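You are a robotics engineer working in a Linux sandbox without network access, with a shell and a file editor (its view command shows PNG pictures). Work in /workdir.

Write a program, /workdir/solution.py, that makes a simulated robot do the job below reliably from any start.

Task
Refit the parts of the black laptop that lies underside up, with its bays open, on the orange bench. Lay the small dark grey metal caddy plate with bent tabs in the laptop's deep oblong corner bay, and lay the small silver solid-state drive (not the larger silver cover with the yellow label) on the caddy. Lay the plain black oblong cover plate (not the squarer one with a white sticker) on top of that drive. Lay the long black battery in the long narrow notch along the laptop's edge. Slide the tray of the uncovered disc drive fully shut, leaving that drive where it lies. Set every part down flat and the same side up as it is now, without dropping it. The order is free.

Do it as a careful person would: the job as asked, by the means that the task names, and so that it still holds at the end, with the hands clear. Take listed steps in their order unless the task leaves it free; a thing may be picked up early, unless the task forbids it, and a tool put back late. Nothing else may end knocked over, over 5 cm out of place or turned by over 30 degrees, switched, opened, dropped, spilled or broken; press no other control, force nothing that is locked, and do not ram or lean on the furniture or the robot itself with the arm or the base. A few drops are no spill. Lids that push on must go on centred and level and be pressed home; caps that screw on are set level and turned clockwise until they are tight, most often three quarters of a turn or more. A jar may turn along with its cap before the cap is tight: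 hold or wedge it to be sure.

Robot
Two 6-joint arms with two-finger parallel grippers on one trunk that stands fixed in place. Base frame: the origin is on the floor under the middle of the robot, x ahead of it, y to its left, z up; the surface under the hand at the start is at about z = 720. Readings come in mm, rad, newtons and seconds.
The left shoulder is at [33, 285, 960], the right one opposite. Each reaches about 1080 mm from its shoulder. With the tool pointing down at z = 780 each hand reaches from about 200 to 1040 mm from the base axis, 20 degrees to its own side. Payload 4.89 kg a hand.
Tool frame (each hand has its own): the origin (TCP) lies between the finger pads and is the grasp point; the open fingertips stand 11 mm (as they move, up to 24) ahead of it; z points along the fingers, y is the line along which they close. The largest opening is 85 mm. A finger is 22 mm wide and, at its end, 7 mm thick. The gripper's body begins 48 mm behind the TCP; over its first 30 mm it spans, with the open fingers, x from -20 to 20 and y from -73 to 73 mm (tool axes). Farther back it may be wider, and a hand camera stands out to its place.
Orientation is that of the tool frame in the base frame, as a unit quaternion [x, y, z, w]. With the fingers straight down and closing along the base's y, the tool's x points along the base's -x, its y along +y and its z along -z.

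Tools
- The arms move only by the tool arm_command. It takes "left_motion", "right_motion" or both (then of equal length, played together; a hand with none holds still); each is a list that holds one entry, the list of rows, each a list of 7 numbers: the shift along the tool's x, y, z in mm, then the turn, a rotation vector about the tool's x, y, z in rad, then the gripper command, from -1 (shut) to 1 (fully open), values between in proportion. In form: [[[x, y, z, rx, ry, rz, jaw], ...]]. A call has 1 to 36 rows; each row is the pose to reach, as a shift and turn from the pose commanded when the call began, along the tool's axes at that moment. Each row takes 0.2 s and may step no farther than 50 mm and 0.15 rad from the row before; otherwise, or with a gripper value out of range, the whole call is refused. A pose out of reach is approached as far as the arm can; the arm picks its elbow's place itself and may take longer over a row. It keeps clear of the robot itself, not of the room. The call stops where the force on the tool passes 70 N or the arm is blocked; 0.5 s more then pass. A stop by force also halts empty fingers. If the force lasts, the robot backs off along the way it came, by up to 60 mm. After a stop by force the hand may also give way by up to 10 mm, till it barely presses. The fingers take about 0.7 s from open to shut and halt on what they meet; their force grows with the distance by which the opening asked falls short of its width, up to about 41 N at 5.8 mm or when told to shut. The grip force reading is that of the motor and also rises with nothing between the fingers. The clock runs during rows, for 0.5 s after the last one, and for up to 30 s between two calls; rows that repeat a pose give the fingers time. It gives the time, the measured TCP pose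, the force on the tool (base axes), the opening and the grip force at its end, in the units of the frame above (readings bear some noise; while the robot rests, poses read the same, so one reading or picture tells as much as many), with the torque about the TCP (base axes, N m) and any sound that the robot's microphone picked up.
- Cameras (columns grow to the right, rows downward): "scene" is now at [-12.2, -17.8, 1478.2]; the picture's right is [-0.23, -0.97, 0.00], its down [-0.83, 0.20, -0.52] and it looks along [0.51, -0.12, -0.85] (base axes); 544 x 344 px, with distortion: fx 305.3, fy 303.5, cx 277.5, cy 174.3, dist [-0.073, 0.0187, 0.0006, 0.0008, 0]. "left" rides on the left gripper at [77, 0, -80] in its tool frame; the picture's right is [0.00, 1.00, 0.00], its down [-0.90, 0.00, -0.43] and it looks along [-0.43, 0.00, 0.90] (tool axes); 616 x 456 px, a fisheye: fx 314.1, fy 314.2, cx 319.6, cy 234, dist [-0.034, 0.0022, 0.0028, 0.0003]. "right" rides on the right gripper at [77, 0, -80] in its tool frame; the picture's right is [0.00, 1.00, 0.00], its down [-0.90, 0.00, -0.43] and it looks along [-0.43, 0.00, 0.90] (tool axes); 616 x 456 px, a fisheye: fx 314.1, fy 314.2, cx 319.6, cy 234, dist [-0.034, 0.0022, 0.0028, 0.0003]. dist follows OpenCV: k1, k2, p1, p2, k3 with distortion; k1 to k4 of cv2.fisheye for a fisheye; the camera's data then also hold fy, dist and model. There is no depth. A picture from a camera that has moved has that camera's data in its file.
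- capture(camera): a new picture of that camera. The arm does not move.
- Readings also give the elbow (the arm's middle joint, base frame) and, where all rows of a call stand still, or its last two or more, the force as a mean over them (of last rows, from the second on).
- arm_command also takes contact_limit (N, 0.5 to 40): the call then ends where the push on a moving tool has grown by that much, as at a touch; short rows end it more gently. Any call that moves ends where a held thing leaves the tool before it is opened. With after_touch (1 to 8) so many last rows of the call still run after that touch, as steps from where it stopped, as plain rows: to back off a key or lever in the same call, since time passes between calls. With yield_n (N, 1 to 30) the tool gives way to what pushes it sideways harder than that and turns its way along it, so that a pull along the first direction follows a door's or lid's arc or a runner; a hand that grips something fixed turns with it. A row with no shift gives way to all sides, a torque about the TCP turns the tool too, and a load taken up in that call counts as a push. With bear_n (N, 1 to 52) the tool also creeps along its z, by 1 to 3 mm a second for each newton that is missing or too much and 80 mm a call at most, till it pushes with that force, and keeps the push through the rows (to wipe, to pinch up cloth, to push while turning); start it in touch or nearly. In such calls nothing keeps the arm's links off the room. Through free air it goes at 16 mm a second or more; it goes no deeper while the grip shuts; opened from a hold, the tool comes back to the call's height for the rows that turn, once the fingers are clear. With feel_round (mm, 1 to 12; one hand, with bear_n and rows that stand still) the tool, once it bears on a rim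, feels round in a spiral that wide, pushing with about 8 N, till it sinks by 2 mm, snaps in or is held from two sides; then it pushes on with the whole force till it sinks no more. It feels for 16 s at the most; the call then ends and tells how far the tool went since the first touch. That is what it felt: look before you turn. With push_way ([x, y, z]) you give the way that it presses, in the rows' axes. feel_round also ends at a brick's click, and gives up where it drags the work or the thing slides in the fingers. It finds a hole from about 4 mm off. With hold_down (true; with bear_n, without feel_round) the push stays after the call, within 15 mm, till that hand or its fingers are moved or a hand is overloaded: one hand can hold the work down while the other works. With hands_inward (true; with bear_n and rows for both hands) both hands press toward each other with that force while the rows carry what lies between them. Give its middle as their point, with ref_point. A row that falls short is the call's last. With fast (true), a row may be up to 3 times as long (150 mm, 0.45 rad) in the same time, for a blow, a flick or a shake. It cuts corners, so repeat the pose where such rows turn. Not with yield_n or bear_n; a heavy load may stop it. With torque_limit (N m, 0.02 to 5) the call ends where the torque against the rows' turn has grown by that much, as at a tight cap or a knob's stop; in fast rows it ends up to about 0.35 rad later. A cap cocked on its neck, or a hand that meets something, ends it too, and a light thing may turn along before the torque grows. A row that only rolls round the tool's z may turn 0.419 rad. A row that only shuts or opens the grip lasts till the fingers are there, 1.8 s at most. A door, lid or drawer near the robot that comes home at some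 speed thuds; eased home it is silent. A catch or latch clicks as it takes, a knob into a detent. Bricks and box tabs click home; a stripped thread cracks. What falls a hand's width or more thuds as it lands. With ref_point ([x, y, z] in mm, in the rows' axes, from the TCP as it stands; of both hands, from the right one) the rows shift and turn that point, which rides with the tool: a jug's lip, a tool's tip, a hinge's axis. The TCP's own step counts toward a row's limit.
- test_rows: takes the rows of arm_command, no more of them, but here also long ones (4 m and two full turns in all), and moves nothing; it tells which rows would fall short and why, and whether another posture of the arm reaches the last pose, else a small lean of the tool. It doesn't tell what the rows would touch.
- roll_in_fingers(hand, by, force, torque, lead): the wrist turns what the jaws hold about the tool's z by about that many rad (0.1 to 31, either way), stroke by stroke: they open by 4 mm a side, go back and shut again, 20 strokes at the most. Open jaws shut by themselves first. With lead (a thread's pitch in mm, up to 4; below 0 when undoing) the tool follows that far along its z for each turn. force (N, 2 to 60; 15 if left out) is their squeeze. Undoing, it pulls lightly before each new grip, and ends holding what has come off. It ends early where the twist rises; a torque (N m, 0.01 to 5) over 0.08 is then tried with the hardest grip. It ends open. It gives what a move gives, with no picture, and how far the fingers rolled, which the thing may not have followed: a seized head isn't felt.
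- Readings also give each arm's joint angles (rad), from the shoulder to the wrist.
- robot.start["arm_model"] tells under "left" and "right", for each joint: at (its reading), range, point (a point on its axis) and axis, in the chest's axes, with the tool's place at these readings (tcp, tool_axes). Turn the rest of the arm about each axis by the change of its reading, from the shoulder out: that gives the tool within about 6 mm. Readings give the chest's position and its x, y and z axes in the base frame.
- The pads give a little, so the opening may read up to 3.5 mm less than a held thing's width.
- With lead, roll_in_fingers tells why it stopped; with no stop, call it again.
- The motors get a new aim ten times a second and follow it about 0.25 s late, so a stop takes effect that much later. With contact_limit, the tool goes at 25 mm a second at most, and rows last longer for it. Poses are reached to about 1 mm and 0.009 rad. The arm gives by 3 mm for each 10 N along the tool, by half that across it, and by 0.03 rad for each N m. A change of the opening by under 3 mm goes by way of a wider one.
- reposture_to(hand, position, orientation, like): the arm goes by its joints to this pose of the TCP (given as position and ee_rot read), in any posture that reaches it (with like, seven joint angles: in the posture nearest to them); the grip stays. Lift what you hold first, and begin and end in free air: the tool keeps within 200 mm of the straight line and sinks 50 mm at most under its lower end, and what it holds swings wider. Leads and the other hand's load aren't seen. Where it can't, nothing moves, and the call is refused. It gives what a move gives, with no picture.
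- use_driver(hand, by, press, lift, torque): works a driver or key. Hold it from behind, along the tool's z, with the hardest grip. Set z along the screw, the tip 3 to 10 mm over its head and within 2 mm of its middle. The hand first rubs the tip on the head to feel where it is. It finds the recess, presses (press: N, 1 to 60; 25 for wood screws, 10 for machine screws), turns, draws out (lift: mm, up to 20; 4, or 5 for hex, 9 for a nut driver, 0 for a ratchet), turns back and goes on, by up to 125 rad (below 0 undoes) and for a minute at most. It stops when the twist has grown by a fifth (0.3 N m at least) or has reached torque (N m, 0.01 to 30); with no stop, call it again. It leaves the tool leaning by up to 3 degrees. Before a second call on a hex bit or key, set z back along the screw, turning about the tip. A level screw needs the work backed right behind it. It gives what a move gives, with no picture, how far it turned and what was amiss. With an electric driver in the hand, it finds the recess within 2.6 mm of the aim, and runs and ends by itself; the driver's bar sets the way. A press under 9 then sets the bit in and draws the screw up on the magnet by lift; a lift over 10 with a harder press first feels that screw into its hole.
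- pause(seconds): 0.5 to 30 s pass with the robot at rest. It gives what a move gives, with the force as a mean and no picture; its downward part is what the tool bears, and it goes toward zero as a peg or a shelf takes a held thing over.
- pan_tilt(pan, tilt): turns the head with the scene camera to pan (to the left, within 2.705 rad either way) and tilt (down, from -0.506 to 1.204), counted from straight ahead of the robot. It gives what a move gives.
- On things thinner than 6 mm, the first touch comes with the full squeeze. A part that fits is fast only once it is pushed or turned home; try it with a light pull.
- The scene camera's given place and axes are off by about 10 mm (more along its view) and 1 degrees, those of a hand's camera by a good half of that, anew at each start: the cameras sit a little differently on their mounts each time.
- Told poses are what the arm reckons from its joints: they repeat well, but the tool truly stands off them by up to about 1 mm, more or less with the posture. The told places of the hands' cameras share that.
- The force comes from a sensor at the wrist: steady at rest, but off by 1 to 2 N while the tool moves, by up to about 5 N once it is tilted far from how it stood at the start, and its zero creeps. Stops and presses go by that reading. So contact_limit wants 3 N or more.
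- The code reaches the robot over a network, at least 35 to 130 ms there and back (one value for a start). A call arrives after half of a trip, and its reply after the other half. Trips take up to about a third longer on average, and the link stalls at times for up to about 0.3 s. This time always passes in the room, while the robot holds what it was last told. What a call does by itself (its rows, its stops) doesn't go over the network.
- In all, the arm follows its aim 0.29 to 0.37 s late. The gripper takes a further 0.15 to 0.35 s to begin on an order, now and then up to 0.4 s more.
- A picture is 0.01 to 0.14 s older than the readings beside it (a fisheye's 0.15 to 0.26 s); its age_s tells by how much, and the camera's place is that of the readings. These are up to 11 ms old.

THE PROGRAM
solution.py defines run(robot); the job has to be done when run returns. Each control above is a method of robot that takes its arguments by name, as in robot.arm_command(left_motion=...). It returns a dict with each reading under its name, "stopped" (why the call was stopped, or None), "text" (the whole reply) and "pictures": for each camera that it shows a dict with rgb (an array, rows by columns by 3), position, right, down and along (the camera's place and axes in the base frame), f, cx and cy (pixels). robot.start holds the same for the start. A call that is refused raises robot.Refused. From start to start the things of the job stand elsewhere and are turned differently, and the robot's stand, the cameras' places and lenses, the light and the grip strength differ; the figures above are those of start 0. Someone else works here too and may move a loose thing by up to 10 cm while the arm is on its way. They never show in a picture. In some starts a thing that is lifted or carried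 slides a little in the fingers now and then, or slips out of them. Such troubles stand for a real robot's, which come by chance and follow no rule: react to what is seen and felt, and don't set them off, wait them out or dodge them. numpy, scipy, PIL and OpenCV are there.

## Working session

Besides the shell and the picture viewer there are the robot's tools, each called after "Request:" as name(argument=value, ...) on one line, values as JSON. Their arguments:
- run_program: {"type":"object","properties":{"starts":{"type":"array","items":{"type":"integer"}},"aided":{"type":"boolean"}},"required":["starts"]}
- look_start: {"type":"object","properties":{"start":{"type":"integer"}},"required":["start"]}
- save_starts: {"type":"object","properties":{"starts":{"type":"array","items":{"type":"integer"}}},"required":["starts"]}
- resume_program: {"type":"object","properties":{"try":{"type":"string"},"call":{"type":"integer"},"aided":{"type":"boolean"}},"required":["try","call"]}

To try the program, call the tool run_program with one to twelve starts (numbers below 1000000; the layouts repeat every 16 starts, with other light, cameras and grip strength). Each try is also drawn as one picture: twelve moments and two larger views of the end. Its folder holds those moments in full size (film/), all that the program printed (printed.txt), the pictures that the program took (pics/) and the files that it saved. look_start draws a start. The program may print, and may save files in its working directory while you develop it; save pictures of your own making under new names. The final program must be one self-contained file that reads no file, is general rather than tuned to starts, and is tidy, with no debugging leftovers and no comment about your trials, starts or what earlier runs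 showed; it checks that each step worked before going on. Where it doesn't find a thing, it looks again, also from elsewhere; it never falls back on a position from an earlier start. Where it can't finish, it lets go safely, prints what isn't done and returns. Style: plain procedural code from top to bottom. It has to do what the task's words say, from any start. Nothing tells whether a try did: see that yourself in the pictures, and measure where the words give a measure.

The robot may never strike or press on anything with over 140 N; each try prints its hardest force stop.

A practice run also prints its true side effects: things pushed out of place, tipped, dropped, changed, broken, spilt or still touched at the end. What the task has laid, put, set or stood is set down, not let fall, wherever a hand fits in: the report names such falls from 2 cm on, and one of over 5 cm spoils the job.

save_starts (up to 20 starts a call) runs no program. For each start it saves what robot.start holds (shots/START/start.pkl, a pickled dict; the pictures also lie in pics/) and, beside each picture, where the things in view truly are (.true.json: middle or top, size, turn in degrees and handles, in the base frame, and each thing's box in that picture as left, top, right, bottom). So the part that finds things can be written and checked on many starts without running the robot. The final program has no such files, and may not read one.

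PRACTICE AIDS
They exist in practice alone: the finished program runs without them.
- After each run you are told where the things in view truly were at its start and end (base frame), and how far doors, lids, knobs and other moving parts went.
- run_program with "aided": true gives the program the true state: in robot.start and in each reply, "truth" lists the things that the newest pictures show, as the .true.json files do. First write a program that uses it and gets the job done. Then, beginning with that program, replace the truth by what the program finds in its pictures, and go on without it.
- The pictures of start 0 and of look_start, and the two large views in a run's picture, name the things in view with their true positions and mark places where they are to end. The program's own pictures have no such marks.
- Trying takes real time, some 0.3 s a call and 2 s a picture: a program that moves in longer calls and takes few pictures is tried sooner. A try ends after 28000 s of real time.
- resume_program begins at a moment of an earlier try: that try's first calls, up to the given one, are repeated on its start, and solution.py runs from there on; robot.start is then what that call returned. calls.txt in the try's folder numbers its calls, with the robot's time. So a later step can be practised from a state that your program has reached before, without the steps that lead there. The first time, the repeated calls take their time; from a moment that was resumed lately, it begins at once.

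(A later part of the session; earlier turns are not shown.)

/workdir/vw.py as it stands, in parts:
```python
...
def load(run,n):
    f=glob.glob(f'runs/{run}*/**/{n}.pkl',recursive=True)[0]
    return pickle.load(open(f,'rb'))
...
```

View /workdir/v/a.png

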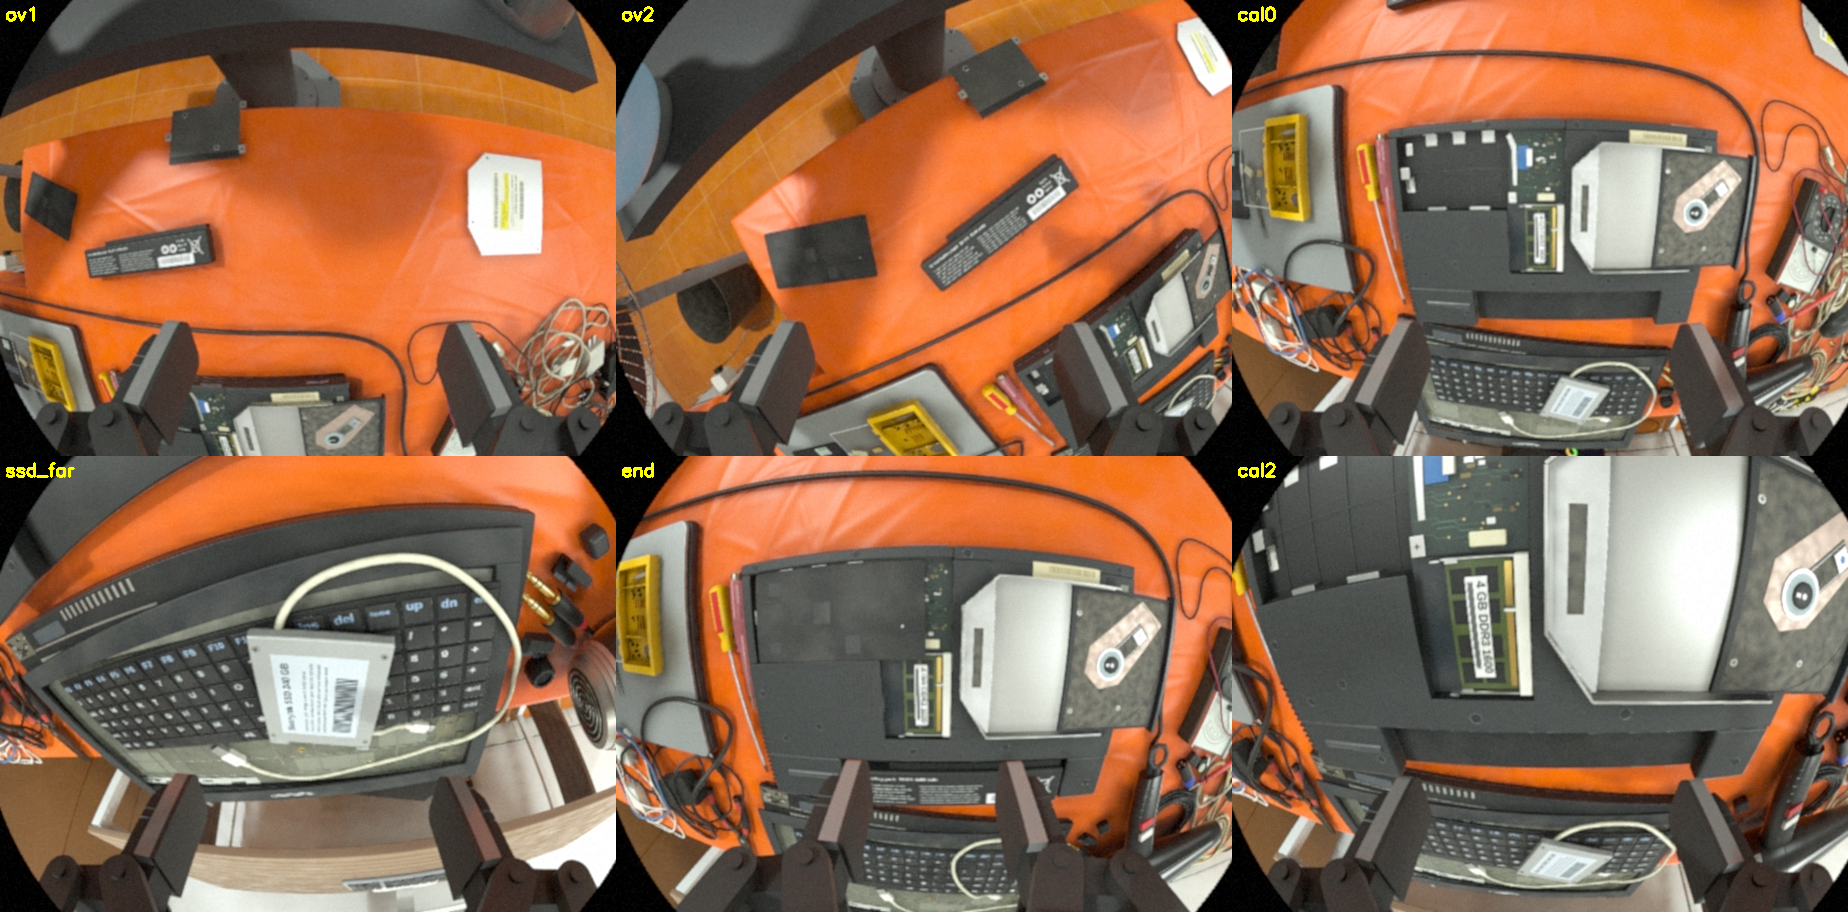

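```bash
cd /workdir; for r in 004_start1 005_start1; do echo == $r; sed -n '/^def run/,$p' runs/$r/solution.py | tail -32; grep -n -i "tray\|drive\b" runs/$r/printed.txt | cut -c1-220 | tail -12; done; python - <<'E'
import pickle
d=pickle.load(open('/workdir/runs/006_start16/cal0.pkl','rb'))
print([t['name'] for t in d['truth']])
print([t for t in d['truth'] if t['name'] in('disc drive','disc tray','opened laptop','laptop battery bay')])
print(d['pic'].keys())
E
```

```text
== 004_start1
def run(robot):
    init(robot)
    h='left'
    r=move('right',[400,-480,1050])
    bay=np.array(T('laptop disk bay')['top']); EU=rz(5)[:,1]; EV=rz(5)[:,0]
    def L(u,v,z): p=bay+u*EU+v*EV; p[2]=z; return p
    move(h,[420,200,800],DOWN)
    for w in (85,81,76,70,55,40,0):
        move(h,[420,200,752],DOWN,jaw(w),hold=4); st(h,'w%d'%w)
        r=touch(h,[0,0,-30],step=0.85); st(h,'   touch')
        if w==85: print(r['text'])
        S['r']=robot.pause(seconds=0.5); st(h,'   pause')
    move(h,[420,200,830])
    for nm,u,v,yaw in [('floor',0,0,5),('rim',0,55,5),('post',-46,0,5),('pad',-46,-22,5),('board',75,-10,5),('board2',64,27,5),('farpad',-18,26.5,5),('bbay',118,155,95),('drive',132,36,5),('drivefloor',175,36,5)]:
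        move(h,L(u,v,800),rz(yaw)@DOWN); move(h,L(u,v,786 if 'drive' in nm else 780),hold=2); move(h); st(h,nm)
        r=touch(h,[0,0,-30],step=0.85); st(h,'   touch')
        move(h,L(u,v,800))
75:drive 137.6 [614.0, 10.7, 785.7] F [-1.2, -0.2, -0.7] M [0.04, -0.17, 0.01] o 0.0 20.9 None
== 005_start1
def run(robot):
    init(robot)
    h='left'
    r=move('right',[400,-560,1050])
    bay=np.array(T('laptop disk bay')['top']); EU=rz(5)[:,1]; EV=rz(5)[:,0]
    def L(u,v,z): p=bay+u*EU+v*EV; p[2]=z; return p
    t=T('disk caddy'); pick(h,np.array(t['centre']),wrap(t['yaw']+90,-60,180),74,720); tt('disk caddy'); snap(h,'c0')
    yawto(h,L(0,0,810),-85); goto(h,L(0,0,778)); snap(h,'c1'); tt('disk caddy')
    touch(h,[0,0,-20],step=0.8); st(h,'touch'); tt('disk caddy')
    move(h,g=jaw(80),hold=4); st(h,'open'); move(h,L(0,0,830),step=15); tt('disk caddy'); snap(h,'c2')
    t=T('solid-state drive'); pick(h,np.array(t['centre']),-13,70,742,lean=15,lift=2,pre=10); tt('solid-state drive'); snap(h,'s0')
    R=rz(-85)@ry(-21)@DOWN
    move(h,L(0,0,810)-R[:,2]*16,R); goto(h,L(0,0,768)-R[:,2]*16); snap(h,'s1'); tt('solid-state drive')
    touch(h,[0,0,-25],step=0.8); st(h,'touch'); tt('solid-state drive')
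    move(h,g=jaw(78),hold=4); st(h,'open'); move(h,L(0,0,830),step=15); tt('solid-state drive','disk caddy'); snap(h,'s2')
    t=T('service cover'); pick(h,np.array(t['centre']),wrap(t['yaw']+90,-60,180),76,720); tt('service cover'); snap(h,'v0')
    yawto(h,L(18,0,810),-85); goto(h,L(18,0,778)); snap(h,'v1'); tt('service cover')
    touch(h,[0,0,-20],step=0.8); st(h,'touch'); tt('service cover')
    move(h,g=jaw(82),hold=4); st(h,'open'); move(h,L(0,0,830),step=15); tt('service cover','solid-state drive','disk caddy'); snap(h,'v2')
    t=T('laptop battery'); y=wrap(t['yaw'],-40,180); flip=wrap(y-t['yaw'],0)
    c=np.array(t['centre'])+rz(t['yaw'])@[0,-4,0]; R=rz(y)@DOWN
    yawto(h,np.r_[c[:2],830],y); goto(h,np.r_[c[:2],735+22.5],R,jaw(60)); move(h,g=-1,hold=5); st(h,'shut')
    move(h,np.r_[c[:2],830],step=10,hold=1); st(h,'lifted'); tt('laptop battery'); snap(h,'b0')
    y=wrap(95+flip,0)
    yawto(h,L(118,159,830),y); goto(h,L(118,159,800)); snap(h,'b1'); tt('laptop battery')
    touch(h,[0,0,-33],step=0.95); st(h,'touch'); tt('laptop battery')
    move(h,g=jaw(45),hold=4); st(h,'open'); move(h,L(118,159,830),step=10); tt('laptop battery'); snap(h,'b2')
    R=rz(5)@DOWN
    yawto(h,L(330,36,830),5); goto(h,L(330,36,755+23.5),R,-1); tt('disc tray','disc drive')
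    for k in range(5):
        touch(h,-EU*15,lim=8,step=1.5); st(h,'push'); tt('disc tray','disc drive')
    move(h,meas(h)[0]+EU*10); move(h,meas(h)[0]+[0,0,80]); snap(h,'t')
48:   T {'name': 'disc tray', 'centre': [603.0, 139.0, 756.0], 'moves': 'slides', 'axis': [-0.09, 1.0, 0.0], 'now': 60.0, 'shut_open': [0.0, 95.0]}
49:   T {'name': 'disc drive', 'centre': [610.0, 60.0, 758.0], 'yaw': -85.0, 'tilt': 0, 'foot_top_z': [752.0, 763.0]}
51:   T {'name': 'disc tray', 'centre': [604.0, 131.0, 756.0], 'moves': 'slides', 'axis': [-0.08, 1.0, 0.0], 'now': 52.5, 'shut_open': [0.0, 95.0]}
52:   T {'name': 'disc drive', 'centre': [610.0, 59.0, 758.0], 'yaw': -85.0, 'tilt': 0, 'foot_top_z': [752.0, 763.0]}
54:   T {'name': 'disc tray', 'centre': [605.0, 117.0, 756.0], 'moves': 'slides', 'axis': [-0.08, 1.0, 0.0], 'now': 38.8, 'shut_open': [0.0, 95.0]}
55:   T {'name': 'disc drive', 'centre': [610.0, 59.0, 758.0], 'yaw': -85.0, 'tilt': 0, 'foot_top_z': [752.0, 763.0]}
57:   T {'name': 'disc tray', 'centre': [607.0, 102.0, 756.0], 'moves': 'slides', 'axis': [-0.08, 1.0, 0.0], 'now': 24.0, 'shut_open': [0.0, 95.0]}
58:   T {'name': 'disc drive', 'centre': [610.0, 58.0, 758.0], 'yaw': -85.0, 'tilt': 0, 'foot_top_z': [752.0, 763.0]}
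60:   T {'name': 'disc tray', 'centre': [608.0, 86.0, 756.0], 'moves': 'slides', 'axis': [-0.08, 1.0, 0.0], 'now': 9.7, 'shut_open': [0.0, 95.0]}
61:   T {'name': 'disc drive', 'centre': [610.0, 57.0, 758.0], 'yaw': -86.0, 'tilt': 0, 'foot_top_z': [752.0, 763.0]}
63:   T {'name': 'disc tray', 'centre': [609.0, 71.0, 756.0], 'moves': 'slides', 'axis': [-0.08, 1.0, 0.0], 'now': -0.0, 'shut_open': [0.0, 95.0]}
64:   T {'name': 'disc drive', 'centre': [611.0, 52.0, 758.0], 'yaw': -86.0, 'tilt': 0, 'foot_top_z': [752.0, 763.0]}
['disk caddy', 'laptop disk bay', 'solid-state drive', 'laptop battery', 'laptop battery bay', 'service cover', 'disc tray', 'near memory clip', 'disc drive', 'memory module', 'floor fan vanes', 'opened laptop', 'far memory clip', 'black laptop lid', 'drive spindle', 'laser sled']
[{'name': 'laptop battery bay', 'top': [783.0, 56.0, 735.0], 'size': [208.0, 50.0], 'yaw': -85.0}, {'name': 'disc tray', 'centre': [653.0, 189.0, 756.0], 'moves': 'slides', 'axis': [-0.09, 1.0, 0.0], 'now': 60.0, 'shut_open': [0.0, 95.0]}, {'name': 'disc drive', 'centre': [660.0, 110.0, 758.0], 'size': [128.0, 128.0, 11.0], 'yaw': -85.0, 'tilt': 0, 'foot_top_z': [752.0, 763.0]}, {'name': 'opened laptop', 'centre': [696.0, 31.0, 740.0], 'size': [334.0, 228.0, 24.0], 'yaw': -85.0, 'tilt': 0, 'foot_top_z': [728.0, 752.0]}]
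dict_keys(['position', 'right', 'down', 'along', 'f', 'cx', 'cy', 'fy', 'dist', 'model', 'age_s', 'rgb'])
```

```bash
cd /workdir; cat t13.py t14.py t15.py; cat solution.py | tail -25
```

```text
from dev import *
from mods import *
cal=pickle.load(open('cal.pkl','rb'))
R={'cad':('disk caddy',CADDY,5.5,360),'cov':('service cover',COVER,3,180),'bat':('laptop battery',BATTERY,20,360),'ssd':('solid-state drive',SSD,28,360)}
D=[]
for s in range(16,24):
    per.MOUNT[:]=cal[s][0]; bench=cal[s][1][2,3]-32
    T={}
    for n in ('ov1','ov2','cal0'): T.update(V(s,n)['truth'])
    for n,c,rad in [('ov1',(400,150,0),250),('ov2',(400,-150,0),280),('cal0',(850,30,0),250),('cal1',(700,0,0),150)]+[(k+'_far',T[R[k][0]]['centre'],110) for k in R]+[(k+'_done',(*cal[s][1][:2,3],0) if k!='bat' else apply(cal[s][1],[118,-156,0]),20) for k in R]:
        try: v=V(s,n)
        except IndexError: continue
        for k,(name,M,h,per_) in R.items():
            if n.endswith('done'): h=dict(cad=24.5,ssd=31.5,cov=34.5,bat=35)[k]
            t=v['truth'].get(name)
            cs=candidates(v,M,np.array([*c[:2],bench+h]),rad,range(0,per_,4),cell=2.5 if rad>200 else 2,count=4)
            fs=[(*fit([v],M,p,[5,5,5,4,4,3],reaches=(8,5,3,2)),sc) for p,sc in cs]
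            tr=[f for f in fs if t and np.linalg.norm(f[0][:2,3]-t['centre'][:2])<6]; fa=[f for f in fs if not t or np.linalg.norm(f[0][:2,3]-t['centre'][:2])>=12]
            if tr: D.append((s,n,k,1,*max(tr,key=lambda f:f[1])))
            elif n==k+'_done': print('missed',s,n,t)
            D+=[(s,n,k,0,*f) for f in fa]
pickle.dump(D,open('q.pkl','wb'))
from dev import *
from mods import *
import functools
cal=pickle.load(open('cal.pkl','rb')); D=pickle.load(open('q.pkl','rb'))
R=dict(cad=CADDY,cov=COVER,bat=BATTERY,ssd=SSD); VV=functools.lru_cache(20)(V)
rows=[]
for s,n,k,tr,p,q,sc in D:
    per.MOUNT[:]=cal[s][0]; v=VV(s,n); th=R[k]; mask=clear_mask(v); m=match_edges(v,th,p,4,mask)
    base=np.sum(m["weight"]*np.exp(-(m["offset"]/0.8)**4))/max(m["visible"].sum(),0.4*len(m["point"])); col=q/max(base,1e-6)
    ok=np.clip(m['weight']/0.5,0,1)*np.exp(-(m['offset']/0.8)**4); vis=m['visible']
    ne=np.bincount(th['edge'],vis); oe=np.bincount(th['edge'],ok)/np.maximum(ne,1); na=np.bincount(th['edge'])
    a=np.sum(oe*np.sqrt(ne))/max(np.sum(np.sqrt(ne)),0.6*np.sqrt(na).sum())
    side=np.round(np.arctan2(th['out'][:,1],th['out'][:,0])/(np.pi/2)).astype(int)%4
    sd=(np.bincount(side,ok)+1)/(np.bincount(side,vis)+2)
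    rows.append((s,n,k,tr,q,a*col,sd.min()*col,np.sqrt(a*sd.min())*col,np.prod(sd)**0.25*col))
for k in R:
  for kind in ('ov|cal','far','done'):
    rr=[r for r in rows if r[2]==k and any(x in r[1] for x in kind.split('|'))]
    t=np.array([r[4:] for r in rr if r[3]]); f=np.array([r[4:] for r in rr if not r[3]])
    print(k,kind.ljust(6),'T min',t.min(0),'p20',np.percentile(t,20,axis=0),'F max',f.max(0),len(t),len(f))
from dev import *
from mods import *
cal=pickle.load(open('cal.pkl','rb'))
R={'cad':('disk caddy',CADDY,shift(0,0,-7.5)),'ssd':('solid-state drive',SSD,shift(0,0,-0.5)),'cov':('service cover',COVER,shift(18,0,2.5)),'bat':('laptop battery',BATTERY,shift(118,-157,3))}
def D(a,b): x=between(a,b); x[3:]=np.degrees(x[3:]); return x
ims=[]
for k,(name,M,home) in R.items():
  for s in range(17,24):
    per.MOUNT[:]=cal[s][0]; L=cal[s][1]
    try: vh,vo,vd=V(s,k+'_held'),V(s,k+'_over'),V(s,k+'_done')
    except IndexError: continue
    under=[(R[j][1],L@R[j][2]) for j in list(R)[:list(R).index(k)]]
    g=vh['tool']@shift(0,0,dict(cad=10,ssd=13,cov=12,bat=18)[k])@turn('y',180)@turn('y',26 if k=='ssd' else 0)
    p,q=max((fit([vh],M,g@turn('z',f),[4,1,3,1,6,1],reaches=(14,8,4,2)) for f in (0,180)),key=lambda a:a[1]); H=np.linalg.inv(vh['tool'])@p
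    p2,q2=fit([vo],M,vo['tool']@H,[4,1,3,1,6,1],reaches=(8,4,2))
    L2,qL=fit([vo],LAPTOP,L,[2,2,1,.1,.1,.5],[(M,p2)]+under,reaches=(6,3,2))
    L3,qL3=fit([vd],LAPTOP,L,[2,2,1,.1,.1,.5],[(M,L@home)]+under,reaches=(6,3,2))
    f=180*round(wrap(heading(p2)-heading(L))/180); h=L3@home@turn('z',f)
    p3,q3=fit([vd],M,h,[3,3,3,3,3,2],reaches=(8,5,3,2))
    e=D(L3@home,p3@turn('z',f))
    print(k,s,f'held {q:.2f} over {q2:.2f}',D(vo['tool']@H,p2).round(1),f'L {qL:.2f}',D(L,L2)[[0,1,2,5]].round(1),'aim',D(L2@home,p2@turn('z',f))[[0,1,5]].round(1),f'| {qL3:.2f} {q3:.2f}',e.round(1),vd['truth'][name]['foot_top_z'],vd['truth'][name]['tilt'])
    if s==21: ims+=[overlay(vo,[(M,p2),(LAPTOP,L2)],0.8),overlay(vd,[(M,p3)],0.8)]
montage(ims,4)
def tips(w): return float(np.interp(w,[0,20,40,55,70,76,81.3,85.1],[23.5,23.8,22.4,19.7,15.9,14.2,12.4,10.6]))
def goto(h,p,R=None,g=None):
    move(h,p,R,g,hold=1); return move(h,hold=1)
def yawto(h,p,yaw,lean=0):
    P,Q=meas(h); cur=np.degrees(np.arctan2(Q[1,1],Q[0,1]))-90
    if abs(yaw-cur)>150: move(h,(P+p)/2,rz((cur+yaw)/2)@DOWN)
    return move(h,p,rz(yaw)@ry(-lean)@DOWN)

L=np.array([[-0.08754052367999639, -0.996160945531002, -0.0001652652777829962, 639.1558476344519], [0.9961609264549286, -0.08754056215796688, 0.00024203620658617373, -75.71089717194201], [-0.0002555744317279358, -0.00014344283595306719, 0.9999999570529303, 751.3321259416155], [0.0, 0.0, 0.0, 1.0]])
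def W(x,y,z): return L[:3,:3]@[x,y,0]+np.r_[L[:2,3],z]
def B(p): return (L[:3,:3].T@(p-L[:3,3]))[:2].round(2)
def run(robot):
    init(robot); h='left'
    P,Q=meas(h)
    for goal in ([948,83,760],[700,83,760]):
        r=robot.test_rows(left_motion=[[[*map(float,Q.T@(goal-P)),0,0,0,1]]]); print({k:v for k,v in r.items() if k!='truth'})
    move('right',[700,-400,1120]); print(S['r']['right_joint angles'])
    R=rz(5)@DOWN
    goto(h,W(-10,-80,790),R,-1); touch(h,[0,0,-22],step=0.8); st(h,'top')
    for (x,y,z,yaw,d) in [(-30,-12,749,5,(-1,0)),(30,0,743,5,(1,0)),(8,15,749,95,(0,1)),(8,-15,749,95,(0,-1)),(-15,-15,746,95,(0,-1)),(40,-155,745,5,(-1,0)),(196,-155,745,5,(1,0)),(118,-155,745,95,(0,1))]:
        R=rz(yaw)@DOWN
        move(h,np.r_[meas(h)[0][:2],790]); goto(h,W(x,y,790),R); goto(h,W(x,y,z+23.5),R)
        touch(h,L[:3,:3]@[d[0]*30,d[1]*30,0],step=0.85); p=meas(h)[0]; print(x,y,z,d,B(p),'wall',B(p)+7*np.array(d),S['r']['left_force'],bool(S['r']['stopped']))
        move(h,W(x,y,z+23.5))
    move(h,np.r_[meas(h)[0][:2],850])
```

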